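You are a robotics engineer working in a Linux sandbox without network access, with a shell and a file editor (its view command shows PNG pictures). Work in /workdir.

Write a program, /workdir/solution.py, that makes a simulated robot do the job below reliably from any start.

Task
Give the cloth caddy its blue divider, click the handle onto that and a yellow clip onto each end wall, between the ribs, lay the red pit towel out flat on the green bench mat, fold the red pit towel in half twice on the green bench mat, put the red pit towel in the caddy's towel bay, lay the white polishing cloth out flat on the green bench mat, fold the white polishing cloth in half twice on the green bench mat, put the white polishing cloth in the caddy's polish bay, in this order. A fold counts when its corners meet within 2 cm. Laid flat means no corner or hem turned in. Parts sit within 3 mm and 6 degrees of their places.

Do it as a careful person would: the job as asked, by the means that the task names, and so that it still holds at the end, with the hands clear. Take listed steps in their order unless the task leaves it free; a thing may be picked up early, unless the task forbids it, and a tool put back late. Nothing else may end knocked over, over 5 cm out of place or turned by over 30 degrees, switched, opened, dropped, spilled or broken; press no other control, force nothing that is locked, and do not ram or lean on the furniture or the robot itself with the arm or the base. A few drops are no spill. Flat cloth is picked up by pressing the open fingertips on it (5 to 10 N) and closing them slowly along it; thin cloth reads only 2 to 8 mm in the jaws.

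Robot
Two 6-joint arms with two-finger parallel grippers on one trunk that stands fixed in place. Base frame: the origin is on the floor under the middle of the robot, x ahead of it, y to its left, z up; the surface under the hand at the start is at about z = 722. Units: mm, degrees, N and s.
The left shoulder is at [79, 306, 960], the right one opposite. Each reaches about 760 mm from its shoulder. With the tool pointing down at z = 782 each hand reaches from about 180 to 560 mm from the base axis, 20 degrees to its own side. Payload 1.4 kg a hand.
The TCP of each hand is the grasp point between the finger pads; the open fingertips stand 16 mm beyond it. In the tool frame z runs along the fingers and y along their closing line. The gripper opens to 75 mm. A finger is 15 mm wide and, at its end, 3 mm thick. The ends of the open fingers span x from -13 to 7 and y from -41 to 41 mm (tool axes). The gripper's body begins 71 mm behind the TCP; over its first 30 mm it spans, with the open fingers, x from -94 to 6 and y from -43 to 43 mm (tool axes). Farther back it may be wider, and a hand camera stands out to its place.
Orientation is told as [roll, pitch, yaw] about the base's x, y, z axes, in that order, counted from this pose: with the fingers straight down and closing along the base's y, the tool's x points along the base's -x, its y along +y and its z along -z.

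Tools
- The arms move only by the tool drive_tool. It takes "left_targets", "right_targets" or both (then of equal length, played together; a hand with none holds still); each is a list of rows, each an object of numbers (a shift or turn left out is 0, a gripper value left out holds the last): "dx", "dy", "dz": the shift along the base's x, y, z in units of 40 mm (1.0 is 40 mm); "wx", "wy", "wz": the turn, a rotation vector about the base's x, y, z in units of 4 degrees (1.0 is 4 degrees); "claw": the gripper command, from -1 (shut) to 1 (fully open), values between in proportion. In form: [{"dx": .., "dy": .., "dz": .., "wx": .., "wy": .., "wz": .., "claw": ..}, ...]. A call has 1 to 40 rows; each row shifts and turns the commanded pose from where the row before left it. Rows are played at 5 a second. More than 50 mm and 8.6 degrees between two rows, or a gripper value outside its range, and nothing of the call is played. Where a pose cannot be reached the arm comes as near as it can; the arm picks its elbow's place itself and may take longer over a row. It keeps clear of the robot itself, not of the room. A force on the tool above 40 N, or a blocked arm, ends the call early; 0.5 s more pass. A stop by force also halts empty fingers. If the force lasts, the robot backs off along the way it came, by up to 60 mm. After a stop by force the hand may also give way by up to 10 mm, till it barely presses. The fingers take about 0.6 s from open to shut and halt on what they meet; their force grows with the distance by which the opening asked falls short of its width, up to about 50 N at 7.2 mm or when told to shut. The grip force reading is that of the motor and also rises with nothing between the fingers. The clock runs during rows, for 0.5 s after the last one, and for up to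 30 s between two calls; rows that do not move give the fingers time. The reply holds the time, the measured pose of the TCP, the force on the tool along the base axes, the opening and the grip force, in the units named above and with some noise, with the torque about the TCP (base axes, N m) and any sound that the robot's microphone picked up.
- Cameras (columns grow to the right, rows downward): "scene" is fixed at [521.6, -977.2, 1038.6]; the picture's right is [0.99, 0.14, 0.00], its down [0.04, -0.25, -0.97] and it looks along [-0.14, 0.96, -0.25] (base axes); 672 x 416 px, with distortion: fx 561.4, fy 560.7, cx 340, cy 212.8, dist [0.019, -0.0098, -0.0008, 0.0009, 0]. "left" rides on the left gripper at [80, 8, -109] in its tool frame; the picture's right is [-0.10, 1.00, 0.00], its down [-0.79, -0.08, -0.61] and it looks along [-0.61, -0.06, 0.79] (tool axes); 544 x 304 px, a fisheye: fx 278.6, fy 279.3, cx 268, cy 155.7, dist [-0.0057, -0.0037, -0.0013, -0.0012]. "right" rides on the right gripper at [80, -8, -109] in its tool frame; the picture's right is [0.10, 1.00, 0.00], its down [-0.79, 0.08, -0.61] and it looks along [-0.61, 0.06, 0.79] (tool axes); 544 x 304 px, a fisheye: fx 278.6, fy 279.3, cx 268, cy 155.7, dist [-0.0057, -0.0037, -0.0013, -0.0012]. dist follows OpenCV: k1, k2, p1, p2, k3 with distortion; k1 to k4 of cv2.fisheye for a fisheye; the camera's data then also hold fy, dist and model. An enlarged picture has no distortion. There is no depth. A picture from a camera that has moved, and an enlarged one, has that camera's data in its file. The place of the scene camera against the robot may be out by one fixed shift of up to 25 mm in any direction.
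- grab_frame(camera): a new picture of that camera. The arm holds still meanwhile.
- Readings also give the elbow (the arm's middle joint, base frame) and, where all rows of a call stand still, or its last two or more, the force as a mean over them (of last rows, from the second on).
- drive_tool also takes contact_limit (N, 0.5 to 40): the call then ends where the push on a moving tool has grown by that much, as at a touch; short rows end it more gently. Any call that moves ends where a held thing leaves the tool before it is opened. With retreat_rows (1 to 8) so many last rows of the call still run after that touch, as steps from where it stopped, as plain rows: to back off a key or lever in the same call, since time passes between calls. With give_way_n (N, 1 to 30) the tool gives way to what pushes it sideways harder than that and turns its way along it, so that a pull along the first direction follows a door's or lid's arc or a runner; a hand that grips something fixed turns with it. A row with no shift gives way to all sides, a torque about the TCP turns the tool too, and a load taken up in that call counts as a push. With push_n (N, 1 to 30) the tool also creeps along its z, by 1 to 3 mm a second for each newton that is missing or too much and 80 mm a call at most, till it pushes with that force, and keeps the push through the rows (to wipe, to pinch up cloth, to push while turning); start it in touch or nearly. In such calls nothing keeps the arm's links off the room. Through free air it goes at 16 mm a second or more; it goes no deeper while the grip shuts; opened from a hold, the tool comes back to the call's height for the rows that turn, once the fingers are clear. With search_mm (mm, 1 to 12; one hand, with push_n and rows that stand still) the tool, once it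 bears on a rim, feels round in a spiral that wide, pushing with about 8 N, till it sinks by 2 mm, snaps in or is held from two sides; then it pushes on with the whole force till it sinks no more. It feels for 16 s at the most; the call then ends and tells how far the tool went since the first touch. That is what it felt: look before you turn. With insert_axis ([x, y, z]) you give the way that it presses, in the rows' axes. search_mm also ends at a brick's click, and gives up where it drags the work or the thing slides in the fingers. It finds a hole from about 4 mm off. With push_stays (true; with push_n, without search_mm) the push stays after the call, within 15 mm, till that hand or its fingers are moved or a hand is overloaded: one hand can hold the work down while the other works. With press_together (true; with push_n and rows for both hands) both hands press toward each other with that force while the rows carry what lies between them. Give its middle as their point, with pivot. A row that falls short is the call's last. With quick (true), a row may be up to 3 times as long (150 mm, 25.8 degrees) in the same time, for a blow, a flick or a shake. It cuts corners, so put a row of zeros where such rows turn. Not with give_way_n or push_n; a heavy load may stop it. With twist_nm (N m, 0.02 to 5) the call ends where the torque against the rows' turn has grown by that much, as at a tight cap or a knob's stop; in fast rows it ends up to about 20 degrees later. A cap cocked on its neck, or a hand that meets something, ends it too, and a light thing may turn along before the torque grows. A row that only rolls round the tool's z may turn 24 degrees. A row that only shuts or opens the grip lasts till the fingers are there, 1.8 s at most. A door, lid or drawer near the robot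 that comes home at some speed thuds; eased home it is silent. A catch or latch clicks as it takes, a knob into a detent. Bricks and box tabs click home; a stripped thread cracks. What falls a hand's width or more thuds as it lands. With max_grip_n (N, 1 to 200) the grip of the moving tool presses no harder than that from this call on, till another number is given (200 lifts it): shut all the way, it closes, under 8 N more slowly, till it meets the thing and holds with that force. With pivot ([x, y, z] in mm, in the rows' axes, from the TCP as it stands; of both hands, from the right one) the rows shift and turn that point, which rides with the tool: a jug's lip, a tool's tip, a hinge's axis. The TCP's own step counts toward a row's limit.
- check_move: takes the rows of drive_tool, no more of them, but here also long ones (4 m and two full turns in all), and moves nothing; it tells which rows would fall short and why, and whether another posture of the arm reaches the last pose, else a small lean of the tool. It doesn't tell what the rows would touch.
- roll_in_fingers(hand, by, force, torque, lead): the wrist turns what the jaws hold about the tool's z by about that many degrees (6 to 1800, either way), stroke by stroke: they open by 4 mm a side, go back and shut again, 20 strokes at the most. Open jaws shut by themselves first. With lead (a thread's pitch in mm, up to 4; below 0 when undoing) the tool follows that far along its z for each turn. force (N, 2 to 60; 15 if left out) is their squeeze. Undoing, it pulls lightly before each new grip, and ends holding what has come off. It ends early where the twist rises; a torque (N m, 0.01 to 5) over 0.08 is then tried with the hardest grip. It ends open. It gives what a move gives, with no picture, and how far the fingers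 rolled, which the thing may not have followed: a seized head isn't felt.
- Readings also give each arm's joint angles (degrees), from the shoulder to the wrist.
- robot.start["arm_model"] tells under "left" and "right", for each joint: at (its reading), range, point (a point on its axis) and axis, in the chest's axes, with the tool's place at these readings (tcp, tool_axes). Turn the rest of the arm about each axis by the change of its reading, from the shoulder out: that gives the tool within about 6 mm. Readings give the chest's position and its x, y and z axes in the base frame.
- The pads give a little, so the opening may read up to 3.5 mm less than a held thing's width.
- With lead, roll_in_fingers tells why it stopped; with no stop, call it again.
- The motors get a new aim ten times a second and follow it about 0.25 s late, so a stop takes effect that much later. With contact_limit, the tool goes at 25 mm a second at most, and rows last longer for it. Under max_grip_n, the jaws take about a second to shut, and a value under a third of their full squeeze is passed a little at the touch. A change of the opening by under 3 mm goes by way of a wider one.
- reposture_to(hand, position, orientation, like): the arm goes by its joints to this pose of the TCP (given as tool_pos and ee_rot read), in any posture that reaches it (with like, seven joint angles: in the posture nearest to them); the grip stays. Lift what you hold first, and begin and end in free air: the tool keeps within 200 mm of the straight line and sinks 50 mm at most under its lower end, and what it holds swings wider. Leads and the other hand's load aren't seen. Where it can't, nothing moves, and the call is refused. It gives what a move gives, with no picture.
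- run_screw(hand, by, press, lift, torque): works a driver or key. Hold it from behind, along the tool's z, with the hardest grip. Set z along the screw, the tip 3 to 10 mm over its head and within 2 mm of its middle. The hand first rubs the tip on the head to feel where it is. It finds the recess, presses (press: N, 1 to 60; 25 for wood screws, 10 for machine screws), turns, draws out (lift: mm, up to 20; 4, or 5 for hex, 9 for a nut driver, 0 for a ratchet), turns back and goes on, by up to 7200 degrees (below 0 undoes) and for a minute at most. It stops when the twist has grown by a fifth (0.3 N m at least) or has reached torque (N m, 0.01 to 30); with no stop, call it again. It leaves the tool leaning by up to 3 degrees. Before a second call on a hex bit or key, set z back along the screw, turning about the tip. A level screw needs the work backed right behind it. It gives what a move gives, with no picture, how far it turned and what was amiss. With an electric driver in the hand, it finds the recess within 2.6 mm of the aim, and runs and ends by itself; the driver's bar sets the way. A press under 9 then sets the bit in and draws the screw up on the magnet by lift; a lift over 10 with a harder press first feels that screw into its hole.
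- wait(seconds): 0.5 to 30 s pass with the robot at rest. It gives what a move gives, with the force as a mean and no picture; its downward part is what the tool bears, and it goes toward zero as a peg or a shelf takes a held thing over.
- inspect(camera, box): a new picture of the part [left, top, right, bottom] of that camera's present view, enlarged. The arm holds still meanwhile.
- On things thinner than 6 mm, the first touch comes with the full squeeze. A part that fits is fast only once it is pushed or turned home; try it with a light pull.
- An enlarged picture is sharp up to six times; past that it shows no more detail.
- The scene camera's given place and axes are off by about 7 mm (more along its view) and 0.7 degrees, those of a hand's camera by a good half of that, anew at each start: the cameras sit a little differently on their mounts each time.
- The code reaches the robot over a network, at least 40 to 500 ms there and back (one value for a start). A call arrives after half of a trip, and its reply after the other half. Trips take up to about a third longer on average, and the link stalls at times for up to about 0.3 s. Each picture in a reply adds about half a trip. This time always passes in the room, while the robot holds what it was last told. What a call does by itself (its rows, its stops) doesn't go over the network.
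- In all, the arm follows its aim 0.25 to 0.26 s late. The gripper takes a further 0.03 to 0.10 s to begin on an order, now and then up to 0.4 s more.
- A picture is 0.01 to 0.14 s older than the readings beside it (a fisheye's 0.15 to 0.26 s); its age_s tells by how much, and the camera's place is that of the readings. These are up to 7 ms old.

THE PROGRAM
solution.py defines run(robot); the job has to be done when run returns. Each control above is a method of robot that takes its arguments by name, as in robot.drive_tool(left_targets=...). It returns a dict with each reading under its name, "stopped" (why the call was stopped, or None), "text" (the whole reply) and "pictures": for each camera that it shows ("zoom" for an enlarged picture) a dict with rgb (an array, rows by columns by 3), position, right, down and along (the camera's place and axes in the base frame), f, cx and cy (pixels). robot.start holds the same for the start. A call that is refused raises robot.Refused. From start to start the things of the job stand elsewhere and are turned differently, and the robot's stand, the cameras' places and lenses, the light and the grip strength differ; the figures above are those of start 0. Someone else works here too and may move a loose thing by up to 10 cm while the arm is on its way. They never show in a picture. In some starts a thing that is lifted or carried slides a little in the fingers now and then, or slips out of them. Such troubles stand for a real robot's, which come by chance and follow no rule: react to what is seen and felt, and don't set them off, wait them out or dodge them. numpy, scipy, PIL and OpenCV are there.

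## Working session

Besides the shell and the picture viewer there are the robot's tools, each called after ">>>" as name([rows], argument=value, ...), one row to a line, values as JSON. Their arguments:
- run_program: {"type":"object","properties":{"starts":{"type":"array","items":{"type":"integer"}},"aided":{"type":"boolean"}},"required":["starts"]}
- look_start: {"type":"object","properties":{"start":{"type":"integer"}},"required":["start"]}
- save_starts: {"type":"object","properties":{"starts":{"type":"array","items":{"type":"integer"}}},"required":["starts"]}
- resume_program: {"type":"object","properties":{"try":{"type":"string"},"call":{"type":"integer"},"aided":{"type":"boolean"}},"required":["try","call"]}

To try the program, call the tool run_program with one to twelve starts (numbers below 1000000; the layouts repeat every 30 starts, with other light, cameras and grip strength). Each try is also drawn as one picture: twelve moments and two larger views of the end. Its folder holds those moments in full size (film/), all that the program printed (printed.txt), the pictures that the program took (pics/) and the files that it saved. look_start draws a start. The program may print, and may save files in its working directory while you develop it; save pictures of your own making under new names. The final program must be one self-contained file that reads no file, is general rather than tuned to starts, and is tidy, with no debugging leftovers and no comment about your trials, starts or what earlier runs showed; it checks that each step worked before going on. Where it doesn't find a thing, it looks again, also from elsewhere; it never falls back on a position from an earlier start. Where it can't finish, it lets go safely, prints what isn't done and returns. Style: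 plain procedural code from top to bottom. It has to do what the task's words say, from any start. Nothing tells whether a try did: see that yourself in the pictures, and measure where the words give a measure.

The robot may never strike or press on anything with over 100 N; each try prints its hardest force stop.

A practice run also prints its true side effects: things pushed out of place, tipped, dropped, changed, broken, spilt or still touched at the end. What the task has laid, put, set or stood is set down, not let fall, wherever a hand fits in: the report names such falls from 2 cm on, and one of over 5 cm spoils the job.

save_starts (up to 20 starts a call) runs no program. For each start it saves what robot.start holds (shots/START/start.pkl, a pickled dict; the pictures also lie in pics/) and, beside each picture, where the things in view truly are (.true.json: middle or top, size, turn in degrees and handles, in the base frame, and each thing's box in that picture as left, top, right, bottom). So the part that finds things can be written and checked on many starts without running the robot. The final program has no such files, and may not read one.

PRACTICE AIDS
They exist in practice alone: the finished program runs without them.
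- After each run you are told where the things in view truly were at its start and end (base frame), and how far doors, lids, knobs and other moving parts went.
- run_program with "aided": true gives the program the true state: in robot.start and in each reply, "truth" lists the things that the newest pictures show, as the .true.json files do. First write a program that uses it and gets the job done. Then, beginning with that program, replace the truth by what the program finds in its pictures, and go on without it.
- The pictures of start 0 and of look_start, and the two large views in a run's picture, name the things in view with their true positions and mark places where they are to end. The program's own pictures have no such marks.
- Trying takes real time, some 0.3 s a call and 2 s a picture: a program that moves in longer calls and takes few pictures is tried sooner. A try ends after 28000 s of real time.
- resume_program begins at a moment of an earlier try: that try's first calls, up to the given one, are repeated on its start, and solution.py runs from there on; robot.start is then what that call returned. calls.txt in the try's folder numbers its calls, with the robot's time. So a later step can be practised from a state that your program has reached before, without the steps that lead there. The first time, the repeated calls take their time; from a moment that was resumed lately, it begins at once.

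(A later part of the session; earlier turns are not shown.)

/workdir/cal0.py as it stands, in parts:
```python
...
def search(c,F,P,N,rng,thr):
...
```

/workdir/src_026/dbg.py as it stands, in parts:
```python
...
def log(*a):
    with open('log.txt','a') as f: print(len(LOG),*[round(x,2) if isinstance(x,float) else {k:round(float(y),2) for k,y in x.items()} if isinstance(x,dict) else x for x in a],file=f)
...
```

```bash
cd /workdir; sed -n 531,820p src/d_cloth.py
```

```text
    note_tips(cloth, tips_seen)
    pairs = [(hem_merit(cloth, shape, tips_seen, left, right), left, right) for left in tips_seen for right in tips_seen
             if length(left['point'] - right['point']) > 95 and abs(wrap(bearing(left['point'] - right['point']) - 110)) < 100]
    best, ways = (0.02, None), {}
    for merit, left, right in sorted(pairs, key=lambda pair: -pair[0]):
        if merit <= best[0]:
            break
        line, options = unit(left['point'] - right['point']), []
        for hand, tip in zip(SIDE, (left, right)):
            if (hand, tip['index']) not in ways:
                ways[hand, tip['index']] = tip_pinches(hand, shape, tip)
            options.append([])
            for pinch in ways[hand, tip['index']]:
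                spin = wrap(bearing(-pinch['pose'][1][:, 0]) + 90 - bearing(line) - outward(hand, work_spot() + 115 * SIDE[hand] * NORTH))
                options[-1].append(dict(pinch, cost=pinch['cost'] + 4 * (pinch['pose'][1][:, 1] @ line) ** 2 + max(0, abs(spin) - 102) / 15))
        cost, pinches = best_pair(*options)
        merit *= np.exp(-max(0, cost - 4) / 14) if pinches else 0
        if merit > best[0]:
            best = merit, pinches
            note('pair', merit, cost, left['id'], right['id'])
    return best[1]


def stretch(middle, rotations, width, most):
    """Draws the hands apart until the cloth between them is taut. Gives their distance then."""
    across = frame('mat')[1][:, 1]
    for _ in range(9):
        width = min(width + 26, most)
        carry_cloth({hand: (middle + SIDE[hand] * across * width / 2, rotations[hand]) for hand in SIDE}, 9)
        play()
        apart = length(tips('left') - tips('right'))
        if apart < width - 11 or width == most or not all(has_cloth(hand) for hand in SIDE):
            break
    return apart


def spread(cloth, shape, pinches):
    """Lifts the cloth by two tips, stretches it between the hands and lays it on the mat. Gives the side that was held, if it was a hem.

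    Springy cloth is turned over, so that the pinched hem ends on top and flips open."""
    left, right = (pinch['tip'] for pinch in pinches)
    ahead, across = frame('mat')[1][:, 0], frame('mat')[1][:, 1]
    swing = yaw(bearing(across) - bearing(left - right))
    away = (swing @ (pinches[0]['inward'] + pinches[1]['inward']) @ ahead < -0.2) != cloth['springy']
    way = ahead if away else -ahead
    if not pinch_up(pinches):
        return None
    rotations = {pinch['hand']: swing @ pinch['pose'][1] for pinch in pinches}
    width, slack = length(tips('left') - tips('right')), cloth['side'] - length(left - right)
    if shape['open'] > 0.7 and slack < 12:
        width += min(slack, 4)
    else:
        width, middle = max(120, width - 8), work_spot() - 30 * way + 280 * UP
        shift_hands(SIDE, np.clip(shape['middle'] - (left + right) / 2, -50, 50) * FLAT + 130 * UP)
        carry_cloth({hand: (middle + SIDE[hand] * across * width / 2, rotations[hand]) for hand in SIDE})
        width = stretch(middle, rotations, width, cloth['side'] + 30) - 2
    inset = np.mean([abs(swing @ (pinch['inner'] - pinch['tip']) @ ahead) for pinch in pinches])
    note('spread', width, inset, 'away', away, round(bearing(left - right)))
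    if not all(has_cloth(hand) for hand in SIDE):
        put_back(list(SIDE))
        return None
    if width > cloth['side'] + 6:
        ends = {hand: (work_spot() + yaw(15) @ (SIDE[hand] * across * width / 2 - 60 * ahead) + 22 * UP, yaw(15) @ rotations[hand]) for hand in SIDE}
        if lay(ends, -yaw(15) @ ahead, 0.8 * cloth['side'], 30):
            drop_cloth(list(SIDE), 36, -12 * ahead)
        return None
    middle = on_mat(np.clip((430 if away else 412) - frame('mat')[0][0], -24, 24), 5, 20) + way * (cloth['side'] / 2 - inset - 10)
    if not lay({hand: (middle + SIDE[hand] * across * width / 2, rotations[hand]) for hand in SIDE}, way, cloth['side'] - inset, 65):
        return None
    note_held('placed', pinches)
    drop_cloth(list(SIDE), 32, (50 if cloth['springy'] else 28) * way)
    return 1 + 2 * away if width > 205 else None


def wipes(hand, start, stroke):
    """The ways to press the shut fingertips on a point and draw them by a stroke, each with its cost. A stroke ends short of the caddy."""
    found, shape, boxes = [], upper_hand(hand, 0), obstacles()
    if not in_caddy(start):
        toward = frame('caddy')[1][:, 1]
        stroke = stroke - np.clip(local(frame('caddy'), start + stroke)[1] + CADDY[1] / 2 + 30, 0, max(0, stroke @ toward)) * toward
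    for angle in outward(hand, start) + np.array([0, 45, 70, 90, 110, 135]):
        for touch in touches(hand, start - 2 * yaw(angle)[:, 0], start + 2 * yaw(angle)[:, 0]):
            cost, beyond = (strain(hand, shifted(touch['pose'], stroke + more * unit(stroke)), shape, boxes)[0] for more in (0, 22))
            if cost < 120:
                found.append(dict(touch, stroke=stroke, cost=touch['cost'] + cost / 30 + np.sqrt(beyond) / 5))
    return found


def choose_wipes(starts, strokes):
    """The wipes for one or two strokes. Where two hands don't fit, the strokes are shortened, or else one hand works in the middle."""
    left = int((starts[-1] - starts[0]) @ [-0.4, 1, 0] > 0)
    for share in (1, 0.75, 0.55) if len(starts) == 2 else ():
        _, pair = best_pair(wipes('left', starts[left], share * strokes[left]), wipes('right', starts[1 - left], share * strokes[1 - left]))
        if pair:
            return pair
    hands = SIDE if local(frame('mat'), starts[0])[1] > MAT[1] / 2 else ['right']
    return sorted((touch for hand in hands for touch in wipes(hand, starts.mean(0), strokes.mean(0))), key=lambda touch: touch['cost'])[:1]


def draw_along(starts, strokes, force=3.5):
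    """Presses on the cloth at one or two points and draws it by a stroke at each. A hand that sticks eases its pressure."""
    chosen = choose_wipes(np.array(starts), np.broadcast_to(strokes * FLAT, np.shape(starts)))
    strokes = {touch['hand']: touch['stroke'] for touch in chosen}
    note_wipe(chosen)
    if not chosen or not approach(chosen):
        return
    shift_hands(strokes, -11 * UP, 5, push=-force * UP)
    play()
    ends = {hand: tips(hand) + stroke + 0.7 * force * unit(stroke) for hand, stroke in strokes.items()}
    before = dict.fromkeys(strokes, np.inf)
    for attempt in range(10):
        rests, aims = {hand: (ends[hand] - tips(hand)) * FLAT for hand in strokes}, {}
        note_stroke(attempt, rests, strokes)
        for hand, rest in rests.items():
            lag, left = (place(goal(hand), TIP) - tips(hand)) * FLAT, rest @ unit(strokes[hand])
            if left > 2 + 0.04 * length(strokes[hand]):
                ends[hand] += UP * (before[hand] - left < min(8, left / 2))
                before[hand], S['push'][hand] = left, force * (0.9 * unit(strokes[hand]) - UP)
                aims[hand] = at_height(tips(hand) + (lag + rest) * min(1, 52 / length(lag + rest)), ends[hand][2]), goal(hand)[1]
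        if aims:
            carry_cloth(aims, 11)
        if not aims or not play():
            break
    for hand in strokes:
        relax(hand)
    shift_hands(strokes, 10 * UP)
    shift_hands(strokes, 40 * UP, 25)
    play()


def shortfalls(cloth, shape):
    """The open cloth's corners, and for each side its outward direction and by how much it may be turned in."""
    outline = shape['outline']
    corners = outermost(shape, four_sides(shape)[0])
    angle = wrap(cv2.minAreaRect(np.float32(outline[:, :2]))[2], 90)
    normals = np.array([yaw(angle + quarter)[:, 0] for quarter in (90, 180, 270, 0)])
    reaches, marks = outline @ normals.T, length(outline - corners[:, None]).argmin(1)
    hems = [np.roll(reaches[:, side], -marks[side])[:(marks[(side + 1) % 4] - marks[side]) % len(outline) + 1] for side in range(4)]
    narrowness = np.maximum(0, cloth['side'] - 2 - reaches.max(0) - np.roll(reaches.max(0), 2))
    return corners, normals, reaches.max(0) - [hem.min() for hem in hems] + narrowness


def room_beyond(shape, way, overhang):
    """How far the cloth can be drawn along a way before its hem overhangs the mat by so much or leaves the hands' reach."""
    room = MAT[:2] @ np.abs(way[:2]) / 2 / np.abs(way[:2]).sum() + overhang - ((shape['outline'] - on_mat(0, 0)) @ way).max()
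    return min(room, shape['outline'][:, 0].min() - 250) if way[0] < -0.7 else room


def pull_out(cloth, shape, side, least):
    """Draws the cloth by the corners of one side, at least so far and on toward the middle of the mat. That pulls ridges out."""
    corners = outermost(shape, four_sides(shape)[0])
    ends, others, way = corners[[side, (side + 1) % 4]], corners[[side - 1, side - 2]], frame('mat')[1] @ yaw(90 + 90 * side)[:, 0]
    starts = [pinch_point(shape, corner, np.zeros(3), 13) for corner in ends]
    if all(start is not None for start in starts):
        along, now = np.cross(UP, way), ends @ way
        line = max(now.mean() + least, work_spot() @ way + cloth['side'] / 2, (others @ way).max() + cloth['side'] + 6)
        shifts = np.maximum(min(line, now.max() + room_beyond(shape, way, 14 if least else -2)) - now, 3)
        across = np.clip((work_spot() - ends.mean(0)) @ along, -shifts.min() / 3, shifts.min() / 3)
        slack = np.clip(cloth['side'] + 1 - length(ends[1] - ends[0]), 0, 24)
        draw_along(starts, np.outer(shifts, way) + np.outer([across - slack / 2, across + slack / 2], along))


def push_in(shape, side, gap, distance):
    """Draws the cloth inward from behind a hem. That unrolls the hem if it is tucked under, and leaves a ridge to be pulled out."""
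    corners = outermost(shape, four_sides(shape)[0])
    ends, others = corners[[side, (side + 1) % 4]], corners[[side - 1, side - 2]]
    inward = unit((others - ends).sum(0))
    starts = (ends + (gap + 42) * unit(others - ends) + 20 * unit(ends[::-1] - ends)) * FLAT + MAT_TOP * UP
    draw_along(starts, distance * inward)


def tidy(cloth, shape, suspicion):
    """Works on the side of the open cloth that seems most turned in, and suspects that side less afterwards."""
    _, normals, gaps = shortfalls(cloth, shape)
    side = np.argmax(gaps + suspicion)
    distance, suspicion[side] = np.clip(2 * gaps[side] + 14, 30, 80), -8
    room = room_beyond(shape, -normals[side], 14)
    note('tidy', gaps, side, distance, room)
    if room > 0.9 * distance:
        pull_out(cloth, shape, (side + 2) % 4, min(room, distance + 10))
    else:
        push_in(shape, side, gaps[side], distance)
    shape = see_cloth(cloth, work_spot())
    if not lies_flat(cloth, shape):
        pull_out(cloth, shape, side, 0)
        shape = see_cloth(cloth, work_spot())
    return shape


def unevenness(cloth, shape, blunt):
    """How far the outline is from that of the flat cloth: up to 1 with no corner or hem turned in. Blunt: by how much a corner may be."""
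    corners, stray = four_sides(shape)
    points = outermost(shape, corners)
    sharpness = [max([bend for bend, point in zip(bends(shape['outline'], 12), shape['outline']) if length(point - corner) < 6]) for corner in points]
    note('uneven', sides_of(points), length(points[:2] - points[2:]), np.array(sharpness))
    return max((1 - shape['open']) / 0.05, stray / 11, (cloth['side'] - sides_of(points).min()) / 12, (90 - min(sharpness)) / blunt)


def on_the_mat(shape):
    return (np.abs(local(frame('mat'), shape['outline'])[:, :2]) < MAT[:2] / 2 + 5).all()


def lies_flat(cloth, shape, efforts=0):
    """Whether the cloth lies flat on the mat. What outlasts many efforts is taken for a lasting kink, so the test eases with them."""
    return shape['open'] > 0.9 and on_the_mat(shape) and unevenness(cloth, shape, min(28 + 5 * efforts, 50)) < min(1 + 0.06 * efforts, 1.3)


def nearly_flat(cloth, shape):
    """Whether the cloth lies open and about square on the mat, so that drawing it along may do the rest."""
    if shape['open'] < 0.7 or length((shape['middle'] - on_mat(0, 0)) * FLAT) > 80:
        return False
    corners, normals, gaps = shortfalls(cloth, shape)
    return gaps.max() < 62 and abs(bearing(normals[3])) < 18 and four_sides(shape)[1] < 24


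def misplacement(shape):
    """The side by which to draw the open cloth toward its working place, or None if it lies near enough."""
    x, y, _ = work_spot() - shape['middle']
    excess = np.array([y - 24, -x - 24, -y - 14, x - 30])
    return excess.argmax() if excess.max() > 0 else None


def lay_flat(cloth, shape):
    """Works on the cloth until it lies open and flat on the mat. Gives its map."""
    suspicion, tidied, efforts, stalled, before = np.zeros(4), 0, 0, 0, 0
    for attempt in range(26):
        if lies_flat(cloth, shape, efforts):
            if misplacement(shape) is None:
                return shape
            pull_out(cloth, shape, misplacement(shape), 0)
            shape = see_cloth(cloth, work_spot())
            continue
        note_attempt(attempt, shape)
        if S['reply']['time_s'] > PATIENCE:
            raise RuntimeError('the job has taken too long')
        if tidied < 3 + (shape['open'] > 0.95) and nearly_flat(cloth, shape):
            shape, tidied, efforts = tidy(cloth, shape, suspicion), tidied + 1, efforts + 1
            continue
        stalled = stalled + (1 if shape['open'] < 0.62 else 0.7) if shape['open'] < min(before + 0.06, 0.85) else 0
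        tidied, before, near = 0, shape['open'], work_spot()
        pinches = stalled < 2 and choose_corners(cloth, shape)
        if pinches:
            suspicion = 8.0 * (np.arange(4) == spread(cloth, shape, pinches))
        elif length(shape['middle'] - work_spot()) > 210:
            pull_in(cloth, shape)
            near, before = (2 * near + shape['middle']) / 3, 0
        else:
            drag_out(cloth, shape)
            before = 0
        shape = see_cloth(cloth, near)
    raise RuntimeError(f"the {cloth['name']} would not lie flat")


# ---------------------------------------------------------------- folding and stowing

def top_pinches(hand, point, jaws, inward):
    """The ways to pinch up a ridge at a point, with the jaws closing about along a line. A leaning hand reaches in farther."""
    found = []
    for off in range(-20, 21, 10):
        half = yaw(off) @ jaws * 28
        for touch in touches(hand, point - half, point + half):
            shift = 8 * touch['pose'][1][:, 2] * FLAT
            found.append(dict(touch, pose=shifted(touch['pose'], shift), balls=touch['balls'] + shift + 1.2 * half,
                              cost=touch['cost'] + (off / 12) ** 2, inward=inward, shift=0))
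    return found


def edge_point(shape, point, inward):
    """Where a line through a point enters the cloth's outline."""
    edge = shape['outline'][np.abs((shape['outline'] - point) @ np.cross(inward, UP)) < 32]
    return point + inward * np.percentile((edge - point) @ inward, 25) if len(edge) else point


def first_fold(cloth, shape, middle, way):
    """Pinches up both ends of the open cloth's middle line, lifts till the halves hang together, and lays them down along a way.

    Tells whether the hands got hold of it."""
    corners = outermost(shape, four_sides(shape)[0])
    ends = np.array([corners[0] + corners[1], corners[2] + corners[3]]) / 2
    line, options = unit(ends[0] - ends[1]), []
    ahead, swing = np.cross(line, UP), yaw(wrap(bearing(way) + 90 - bearing(line), 180))
    for hand, end, beyond, inset in zip(SIDE, ends, cloth['aim'], (9, 11)):
        inward = -SIDE[hand] * line
        point = at_height(edge_point(shape, end + beyond * ahead, inward) + inset * inward, MAT_TOP + cloth['layer'])
        options.append(top_pinches(hand, point, ahead, inward))
    pinches = best_pair(*options)[1]
    if not pinches or not pinch_up(pinches, True):
        return False
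    half, drop = length(tips('left') - tips('right')) / 2 + 0.5, cloth['side'] / 2 - pinches[0]['gap'] / 2 + 4
    lead = middle + way * (drop - cloth['side'] / 4) + (8 + 2 * cloth['layer']) * UP
```

```bash
cd /workdir; cat cl.sh; awk '/STACK fold/{f=1} f' runs/028_start280/log.txt | grep -v "locate\|spot\| line " | cut -c1-120 | awk '$1>300' | head -70; ls runs/028_start280 | head -30
```

```text
#!/bin/bash
# compact cloth log
grep -v "locate\|fingertips\| lifted \|hardest press" runs/$1/log.txt | sed -e 's/ hand out of reach, approached as far as the arm can: row [0-9]* (/ OOR /g; s/the arm would meet the //g; s/lay_flat>//; s/, /,/g' | cut -c1-${2:-150}
301 SHAPE 0.75 True stray 16.82 [243.6 200.6 232.1 232.0]
301   true open 0.75 top 759.0 own [[-128, 127, 4], [128, 118, 6], [136, -105, 7], [-109, -54, 11]] d [256, 223, 250, 18
301 --- op 9 755.2
301 tips [(0, 0.7), (2, 0.8), (1, 0.8), (3, 0.8)]
301 pair 0.7 5.81 0 1
303 shut left open 5.8 tilt 48 dir 86 off [ 6.8 -1.0  7.3] Fz 12.1 35.4
303 shut right open 4.2 tilt 12 dir 98 off [18.6 -1.7  5.0] Fz 8.1 18.8
304 lifted [5.9, 3.7] [[-128, 96, 6], [127, 102, 3], [136, -106, 6], [-109, -53, 11]]
304 spread 226.65 51.06 away False 178
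305 placed [([-82, 115, 22], 5.4), ([-92, -108, 17], 3.7)] own [[-75, 129, 5], [-78, -120, 8], [114, -103, 3], [37, 134,
308 SHAPE 0.71 True stray 17.96 [169.0 224.0 244.0 237.3]
308   true open 0.72 top 752.0 own [[-95, 140, 9], [-91, -114, 26], [114, -103, 3], [37, 134, 3]] d [254, 205, 249, 132,
308 --- op 10 785.5
308 tips [(-1, 0.7), (1, 0.5), (3, 0.9), (0, 0.4), (2, 0.7)]
308 pair 0.69 4.29 3 2
310 shut left open 8.9 tilt 30 dir 31 off [15.8 -0.1  6.2] Fz 8.8 22.8
310 shut right open 4.3 tilt 0 dir 18 off [15.0  1.4  5.9] Fz 7.5 33.7
311 lifted [8.9, 4.4] [[-86, 142, 9], [-75, -112, 15], [90, -111, 3], [21, 127, 3]]
311 spread 221.65 46.35 away False 108
312 placed [([-98, 120, 16], 9.0), ([-95, -107, 17], 4.2)] own [[39, 176, 30], [110, -59, 10], [-84, -123, 5], [-80, 128
315 SHAPE 0.87 True stray 15.79 [215.0 245.9 271.0 241.5]
315   true open 0.88 top 753.0 own [[39, 176, 29], [110, -59, 10], [-135, -121, 14], [-143, 134, 13]] d [245, 252, 255, 
315 --- op 11 816.1
315 tidy [23.9 50.3 11.9 12.6] 1 80.0 75.73
315 wipe [('l', [42, 153], [58.0, -2.0], 40), ('r', [98, -50], [25.0, -15.0], 12)]
317   rest 0 [60.7  0.0  6.9] [31.7  0.0  6.2]
318   rest 1 [ 7.9 -7.8  7.1] [13.1 -2.1  6.0]
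319   rest 2 [  4.1 -13.1   4.3] [-10.9  -1.7   6.0]
322 SHAPE 0.86 True stray 14.05 [210.6 239.3 268.8 251.2]
322   true open 0.88 top 748.0 own [[90, 173, 8], [143, -75, 10], [-106, -109, 11], [-100, 144, 13]] d [253, 251, 253, 1
322 wipe [('l', [-90, 134], [-40.0, -8.0], 12), ('r', [-100, -96], [-32.0, -13.0], 0)]
324   rest 0 [42.7  0.0  5.7] [37.3  0.0  5.6]
325   rest 1 [16.8 -2.2  7.2] [14.9 -1.9  6.2]
326   rest 2 [ 0.2 -1.7  6.7] [ 0.5 -0.6  6.5]
329 SHAPE 0.87 True stray 16.38 [214.8 237.3 266.9 255.4]
329   true open 0.88 top 748.0 own [[63, 174, 7], [115, -78, 10], [-136, -121, 9], [-129, 135, 12]] d [257, 254, 256, 19
329 --- op 12 851.8
329 tidy [25.3 50.2  2.3 13.1] 1 80.0 68.27
329 wipe [('l', [-39, 128], [79.0, 13.0], 30), ('r', [-46, -85], [79.0, 13.0], 0)]
331   rest 0 [82.4  0.0  3.8] [82.4  0.0  5.6]
332   rest 1 [51.4  1.4  3.0] [58.8 -2.6  6.0]
333   rest 2 [13.7  1.9  3.0] [26.1 -2.1  5.8]
334   rest 3 [1.4 2.1 3.5] [-5.7 -0.5  6.0]
337 SHAPE 0.69 True stray 17.59 [186.2 238.1 209.3 222.1]
337   true open 0.7 top 759.0 own [[85, 166, 20], [142, -57, 10], [-42, -123, 10], [-92, 121, 13]] d [230, 195, 249, 182
337 wipe [('l', [-83, 112], [-59.0, 13.0], 0), ('r', [-36, -105], [-111.0, 4.0], 0)]
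339   rest 0 [63.4  0.0  5.3] [113.4   0.0   5.8]
340   rest 1 [22.9 -2.9  6.3] [69.2  0.6  7.0]
341   rest 2 [-4.1 -1.8  6.0] [27.8  0.1  6.6]
342   rest 3 [-4.9 -1.8  6.1] [ 1.3 -0.3  6.2]
345 SHAPE 0.85 True stray 13.24 [209.0 233.6 260.9 252.5]
345   true open 0.86 top 749.0 own [[46, 176, 4], [97, -76, 10], [-153, -116, 9], [-149, 133, 13]] d [257, 253, 249, 199
345 --- op 13 889.9
345 tidy [30.1 44.0  4.9 15.5] 1 80.0 82.16
345 wipe [('l', [41, 153], [59.0, -7.0], 40), ('r', [86, -66], [32.0, -15.0], 0)]
347   rest 0 [61.3 -0.0  7.2] [37.5 -0.0  5.2]
348   rest 1 [  9.7 -10.1   4.6] [ 2.4 -1.0  5.7]
349   rest 2 [ 8.9 -9.3  4.2] [ 2.1 -1.0  5.8]
350   rest 3 [-4.9 -2.6  3.5] [ 1.8 -0.9  5.7]
353 SHAPE 0.88 True stray 14.82 [217.1 234.8 272.6 256.4]
353   true open 0.89 top 748.0 own [[84, 166, 4], [127, -88, 9], [-127, -117, 9], [-106, 136, 12]] d [257, 255, 253, 192
353 wipe [('l', [-100, 125], [-39.0, 1.0], 0), ('r', [-119, -103], [-19.0, -5.0], 0)]
355   rest 0 [41.6  0.0  5.5] [22.0  0.0  5.4]
356   rest 1 [13.3 -0.6  6.6] [12.0 -0.1  6.4]
357   rest 2 [-0.1 -2.0  6.7] [-0.2 -0.2  6.5]
360 SHAPE 0.89 True stray 14.83 [218.6 239.9 263.9 258.7]
360   true open 0.9 top 749.0 own [[63, 167, 4], [108, -87, 9], [-145, -121, 9], [-138, 135, 13]] d [257, 255, 256, 203,
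360 --- op 14 924.8
360 tips [(2, 0.9), (3, 0.9), (0, 0.9), (1, 0.8)]
360 pair 1.04 3.66 3 2
calls.txt
film
film.png
log.pkl
log.txt
pics
printed.txt
solution.py
```

```bash
cd /workdir; ls runs/028_start280/pics | tail -4; ls runs/028_start269/pics | wc -l; ls runs/028_start269/pics | grep png | tail -22 | tr '\n' ' '; echo; ls runs/028_start273/pics | grep png | tail -24 | tr '\n' ' '; awk '$1>=213 && $1<=231' runs/028_start280/log.txt | grep -v locate | cut -c1-220; python3 - <<'E'
from PIL import Image
import glob
def last(s,k): return sorted(glob.glob(f'/workdir/runs/028_start{s}/pics/*.png'))[k]
ims=[Image.open(last(280,-1)),Image.open(last(280,-2))]
for s in (269,273):
    ims+= [Image.open(last(s,k)) for k in (-11,-10)]
W=Image.new('RGB',(1500,1200))
for i,m in enumerate(ims):
    print(m.size); m=m.convert('RGB'); m.thumbnail((750,400)); W.paste(m,(750*(i%2),400*(i//2)))
W.save('/tmp/v.png')
E
```

```text
520_zoom.json
520_zoom.png
529_zoom.json
529_zoom.png
144
193_zoom.png 195_zoom.png 201_zoom.png 202_zoom.png 206_zoom.png 227_zoom.png 229_zoom.png 242_zoom.png 245_zoom.png 258_zoom.png 260_zoom.png 273_zoom.png 275_zoom.png 278_zoom.png 280_zoom.png 282_zoom.png 285_zoom.png 287_zoom.png 289_zoom.png 291_zoom.png 293_zoom.png 295_zoom.png 
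242_zoom.png 246_zoom.png 249_zoom.png 252_zoom.png 258_zoom.png 259_zoom.png 263_zoom.png 307_zoom.png 309_zoom.png 321_zoom.png 323_zoom.png 333_zoom.png 335_zoom.png 347_zoom.png 350_zoom.png 353_zoom.png 355_zoom.png 357_zoom.png 359_zoom.png 361_zoom.png 363_zoom.png 365_zoom.png 368_zoom.png 370_zoom.png 213 placed [([-20, -82, 31], 7.1)] own [[-63, -81, 57], [-66, -129, 3], [-66, -133, 8], [-68, -90, 55]] [-0.3 -2.3 -2.5]
214 STACK fold gap 16 (4,0)(9,-3)(-7,-2) z [ 3  9 35 43] 0.24
216 SHAPE 0.23 True stray 5.4 [123.9 138.0 121.5 113.3]
216   true open 0.24 top 773.0 own [[-64, -123, 43], [-66, -129, 3], [-66, -133, 9], [-63, -138, 35]] d [6, 4, 5, 15, 10, 9]
217 GAP inf
219 shut right open 5.3 tilt 0 dir -163 off [15.8  4.8 15.0] Fz 9.6 28.1
220 lifted [5.3] [[-38, -125, 25], [-66, -129, 3], [-61, -135, 9], [-43, -142, 22]]
224 SHAPE 0.32 True stray 32.82 [268.5  46.3 243.6 105.3]
224   true open 0.31 top 768.0 own [[129, -114, 3], [-107, -17, 3], [-104, 16, 17], [69, -121, 5]] d [255, 33, 220, 60, 266, 204]
224 --- op 0 446.5
224 tips [(1, 0.6), (0, 0.7), (3, 0.7), (2, 0.4), (-1, 0.4), (-1, 0.4), (-1, 0.0)]
224 pair 0.38 4.5 1 3
226 shut left open 8.3 tilt 36 dir -119 off [11.0 -0.5  6.6] Fz 6.3 19.4
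226 shut right open 9.5 tilt 0 dir -125 off [ 8.3 -2.5  9.5] Fz 11.1 19.4
227 lifted [7.5, 6.2] [[133, -114, 19], [-87, 1, 3], [-95, 22, 21], [62, -115, 4]]
229 spread 201.72 51.68 away True 150
230 placed [([57, 101, 22], 5.2), ([51, -94, 27], 5.5)] own [[65, -141, 25], [45, 97, 14], [54, 111, 30], [2, -98, 27]]
(544, 544)
(544, 544)
(544, 544)
(544, 544)
(544, 544)
(544, 544)
```

View /tmp/v.png

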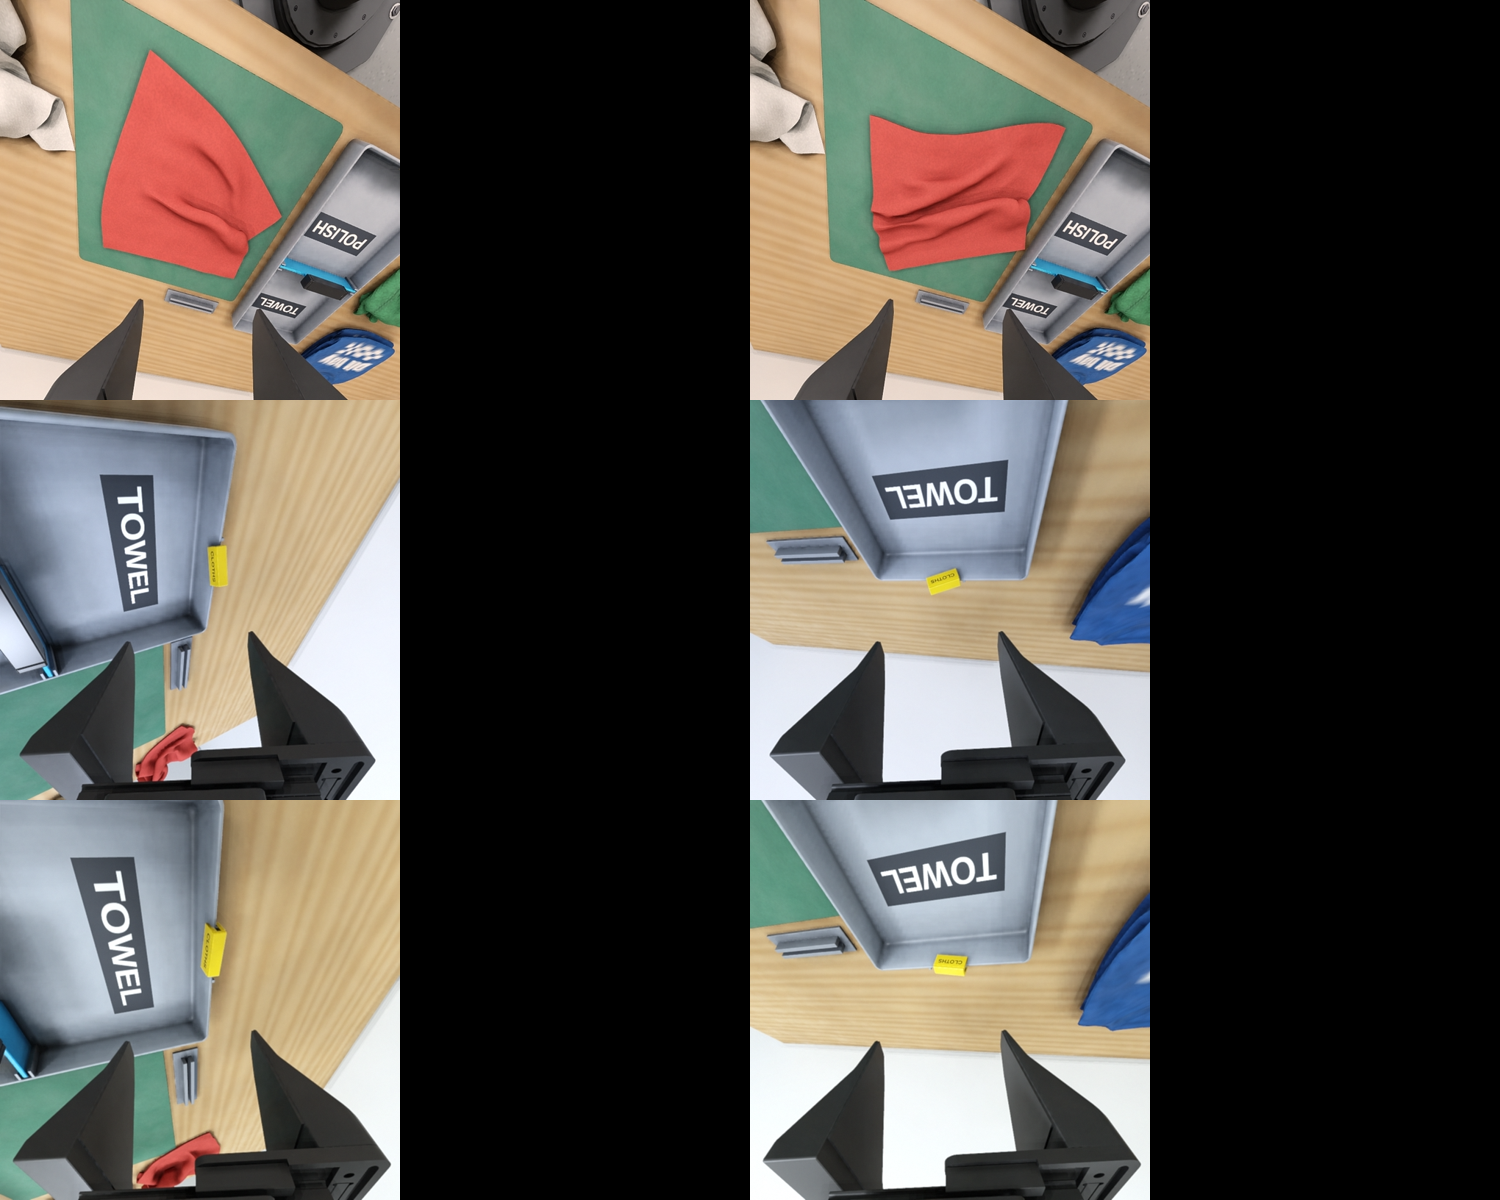

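```bash
cd /workdir; cat > u17.py <<'E'
import glob,re
n=0
for f in sorted(glob.glob('runs/0[12]*_start*/log.txt')):
    if int(f[5:8])<15: continue
    L=open(f).read().split('\n'); cur=None; carry=''; last=''
    for l in L:
        if ' carry ' in l and 'clip' in l: carry=re.search(r'w \S+ tilt \S+ \[.*?\]',l).group(0)
        m=re.search(r'(peck|pushed) clip felt (\[.*?\]) true (\[.*?\])',l)
        if m: last=m.group(2)+m.group(3)
        m=re.search(r'released clip felt 0 true \[(.*?)\] (\S+) (\d+)',l)
        if m: cur=[f[5:-8],carry,last,[float(x) for x in m.group(1).split()],int(m.group(3)),[]]; n+=1
        m=re.search(r'pressed clip felt 0 true \[(.*?)\] (\S+) (\d+)',l)
        if m and cur: v=[float(x) for x in m.group(1).split()]; cur[5].append((round(v[1]),round(v[2]),int(m.group(3))))
        if cur and ('mounted' in l or 'TROUBLE' in l or 'END' in l):
            if cur[3][2]>4.5 or len(cur[5])>1: print(re.sub(' +',' ',' '.join(map(str,cur))))
            cur=None
print(n)
E
python3 u17.py; python3 - <<'E'
from PIL import Image
import glob,re
calls=open('/workdir/runs/028_start280/calls.txt').read().split('\n')
print([c[:60] for c in calls if 'inspect' in c and 385<float(re.search(r'([\d.]+) ?s',c).group(1))<425])
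E
```

```text
023_start257 w 36.0 tilt 50.0 [ 0.0 11.3 -2.4] [-2.3 0.8 3.8][ 0.1 -1.1 6.0] [-0.9, -0.1, 1.0] 0 [(0, 1, 0), (0, 0, 0)]
024_start243 w 36.0 tilt 32.0 [0.0 1.9 3.1] [-2.4 -1.1 4.7][-1.2 -0.7 7.0] [-1.2, -0.7, 1.0] 0 [(1, 1, 0), (1, 0, 0)]
025_start269 w 36.0 tilt 54.0 [ 0.0 12.1 -1.6] [ 1.1 -1.9 6.9][ 0.1 -1.7 11.0] [-0.9, 0.3, 7.0] 22 [(0, 7, 22), (0, 7, 22), (-1, 7, 22), (-3, 7, 24)]
026_start179 w 36.0 tilt 54.0 [ 0.0 12.1 -1.6] [ 2.2 -1.5 3.7][0.1 0.0 8.0] [0.0, 1.0, 1.0] 0 [(1, 1, 0), (1, 0, 0)]
028_start269 w 36.0 tilt 54.0 [ 0.0 12.1 -1.6] [ 3.4 -1.5 9.7 0.0 2.5][ 1.1 -3.5 11.0] [-0.9, -1.5, 7.0] 23 [(-2, 7, 23), (-2, 7, 23), (-2, 7, 23), (-3, 7, 23)]
028_start273 w 36.0 tilt 32.0 [0.0 1.9 3.1] [-0.7 0.8 8.6 4.9 -2.2][ 0.4 5.1 11.0] [0.4, 4.1, 9.0] 3 [(4, 5, 17), (4, 5, 16), (3, 3, 12), (5, 2, 8)]
95
['216 415.1 s inspect', '217 415.4 s inspect']
```

```bash
cd /workdir; cat > u18.py <<'E'
import glob,re
R=[]
for f in sorted(glob.glob('runs/0[12]*_start*/log.txt')):
    if int(f[5:8])<15: continue
    seq=[]
    for l in open(f).read().split('\n'):
        if ' carry ' in l and 'clip' in l: carry=re.search(r'w \S+ tilt \S+ \[.*?\]',l).group(0)
        m=re.search(r'(above|peck|pushed) clip felt \[(.*?)\] true \[(.*?)\]',l)
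        if m:
            a=[float(x) for x in m.group(2).split()]; b=[float(x) for x in m.group(3).split()]
            seq.append((m.group(1)[:2],a[1],a[2],b[1],b[2]))
        if 'released clip' in l:
            R.append((seq[-1][2],f[5:-8],re.sub(' +',' ',carry),[s[1:] for s in seq if s[0]=='pu'],seq[-1][1:],sum(s[0]=='ab' for s in seq),len(seq))); seq=[]
R.sort(reverse=True)
for r in R[:22]: print(*r)
print([r[0] for r in R[22:]])
print([(r[1],r[3],r[4]) for r in R[22:] if r[3] and r[3][-1][1]>5])
E
python3 u18.py; python3 - <<'E'
from PIL import Image
import glob,json
fs=sorted(glob.glob('/workdir/runs/028_start280/pics/*.png'))
calls=[c for c in open('/workdir/runs/028_start280/calls.txt').read().split('\n') if 'inspect' in c or 'grab' in c]
fs=[f for f in fs if '000_' not in f]
print(len(fs),len(calls))
k=[i for i,c in enumerate(calls) if c.startswith('217 ')][0]
W=Image.new('RGB',(1088,544))
for i in (0,1): W.paste(Image.open(fs[k-1+i]).convert('RGB'),(544*i,0))
W.save('/tmp/v.png')
E
```

```text
9.7 028_start269 w 36.0 tilt 54.0 [ 0.0 12.1 -1.6] [(-2.7, 6.5, -2.5, 11.0)] (-1.5, 9.7, -3.5, 11.0) 1 6
9.7 028_start246 w 36.0 tilt 48.0 [ 0.0 10.9 -2.8] [(-1.0, 9.5, -2.3, 11.0)] (0.6, 9.7, -2.3, 11.0) 1 30
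8.8 028_start247 w 36.0 tilt -0.0 [-0.0 -1.5 3.0] [(-0.1, 8.5, -0.3, 9.0)] (-0.9, 8.8, -1.3, 9.0) 1 12
8.6 028_start273 w 36.0 tilt 32.0 [0.0 1.9 3.1] [(-1.5, 9.6, 1.1, 11.0)] (0.8, 8.6, 5.1, 11.0) 1 27
8.2 028_start273 w 36.0 tilt -0.0 [-0.0 -1.5 3.0] [(-2.9, 8.1, -1.8, 8.0)] (2.0, 8.2, -1.9, 9.0) 1 32
8.0 023_start244 w 36.0 tilt -0.0 [-0.0 -1.5 3.0] [(-0.3, 8.2, -1.2, 10.0), (-0.2, 8.0, -1.2, 10.0)] (-0.2, 8.0, -1.2, 10.0) 1 3
7.7 024_start247 w 36.0 tilt -0.0 [-0.0 -1.5 3.0] [(-0.1, 7.7, -1.0, 7.0)] (-0.1, 7.7, -1.0, 7.0) 1 8
7.5 023_start243 w 36.0 tilt -0.0 [-0.0 -1.5 3.0] [(0.0, 7.5, -0.2, 8.0), (0.0, 7.5, -0.2, 8.0)] (0.0, 7.5, -0.2, 8.0) 2 4
7.1 026_start183 w 36.0 tilt -0.0 [-0.0 -1.5 3.0] [(-0.3, 7.1, 0.1, 8.0)] (-0.2, 7.1, 0.1, 8.0) 1 4
6.9 025_start269 w 36.0 tilt 54.0 [ 0.0 12.1 -1.6] [(-1.9, 6.9, -1.7, 11.0)] (-1.9, 6.9, -1.7, 11.0) 1 3
6.9 022_start211 w 36.0 tilt -0.0 [-0.0 -1.5 3.0] [(-0.9, 7.1, -1.2, 8.0), (-0.5, 6.9, -1.2, 8.0)] (-0.5, 6.9, -1.2, 8.0) 2 4
6.8 028_start241 w 36.0 tilt -0.0 [-0.0 -1.5 3.0] [(1.5, 6.5, 0.6, 6.0)] (-0.9, 6.8, -1.4, 6.0) 1 13
6.6 022_start213 w 36.0 tilt -0.0 [-0.0 -1.5 3.0] [(-1.6, 6.9, -0.0, 8.0), (-1.2, 6.6, -0.0, 8.0)] (-1.2, 6.6, -0.0, 8.0) 6 8
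6.5 024_start247 w 36.0 tilt 32.0 [0.0 1.9 3.1] [(1.6, 6.5, 0.3, 6.0)] (1.6, 6.5, 0.3, 6.0) 1 8
6.2 024_start292 w 36.0 tilt 32.0 [0.0 1.9 3.1] [(0.5, 6.2, 1.4, 7.0)] (0.5, 6.2, 1.4, 7.0) 1 6
6.0 023_start262 w 36.0 tilt -0.0 [-0.0 -1.5 3.0] [(0.0, 6.2, -0.3, 7.0), (0.0, 6.0, -0.3, 7.0)] (0.0, 6.0, -0.3, 7.0) 2 4
5.8 024_start292 w 36.0 tilt -0.0 [-0.0 -1.5 3.0] [(1.5, 10.1, 1.5, 11.0), (-1.4, 5.8, -1.5, 7.0)] (-1.4, 5.8, -1.5, 7.0) 2 17
5.8 023_start247 w 36.0 tilt -0.0 [-0.0 -1.5 3.0] [(0.1, 6.0, -0.5, 6.0), (0.2, 5.8, -0.5, 6.0)] (0.2, 5.8, -0.5, 6.0) 1 3
5.5 024_start270 w 36.0 tilt 38.0 [0.0 2.5 3.3] [(2.2, 5.5, 1.0, 5.0)] (2.2, 5.5, 1.0, 5.0) 1 6
5.3 025_start198 w 36.0 tilt -0.0 [-0.0 -1.5 3.0] [(0.0, 5.3, -1.0, 6.0)] (0.0, 5.3, -1.0, 6.0) 1 3
5.1 024_start243 w 36.0 tilt -0.0 [-0.0 -1.5 3.0] [(-0.2, 5.1, -0.4, 6.0)] (-0.2, 5.1, -0.4, 6.0) 1 3
4.9 025_start198 w 36.0 tilt 32.0 [0.0 1.9 3.1] [(-2.5, 4.9, -1.4, 5.0)] (-2.5, 4.9, -1.4, 5.0) 1 16
[4.7, 4.6, 4.2, 4.2, 4.1, 4.1, 4.0, 3.8, 3.8, 3.7, 3.5, 3.3, 3.3, 3.2, 2.8, 2.6, 2.5, 2.4, 2.1, 2.0, 1.7, 1.6, 1.5, 1.2, 1.1, 1.0, 0.9, 0.9, 0.8, 0.7, 0.6, 0.5, 0.4, 0.3, 0.3, 0.2, 0.2, 0.1, 0.1, -0.1, -0.1, -0.1, -0.2, -0.3, -0.4, -0.6, -0.6, -0.7, -0.7, -0.7, -0.9, -0.9, -1.1, -1.2, -1.2, -1.3, -1.4, -1.4, -1.4, -1.5, -1.5, -1.6, -1.6, -1.7, -1.9, -1.9, -2.1, -2.1, -2.2, -2.4, -2.7, -5.7, -8.8]
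[('026_start164', [(1.9, 7.6, 4.0, 9.0)], (-0.7, 3.8, 3.0, 5.0)), ('028_start294', [(3.0, 10.0, 5.4, 11.0)], (-2.7, 1.0, -0.6, 1.0)), ('028_start246', [(1.8, 10.2, 3.2, 11.0)], (-2.2, 0.9, -1.8, 1.0))]
92 92
```

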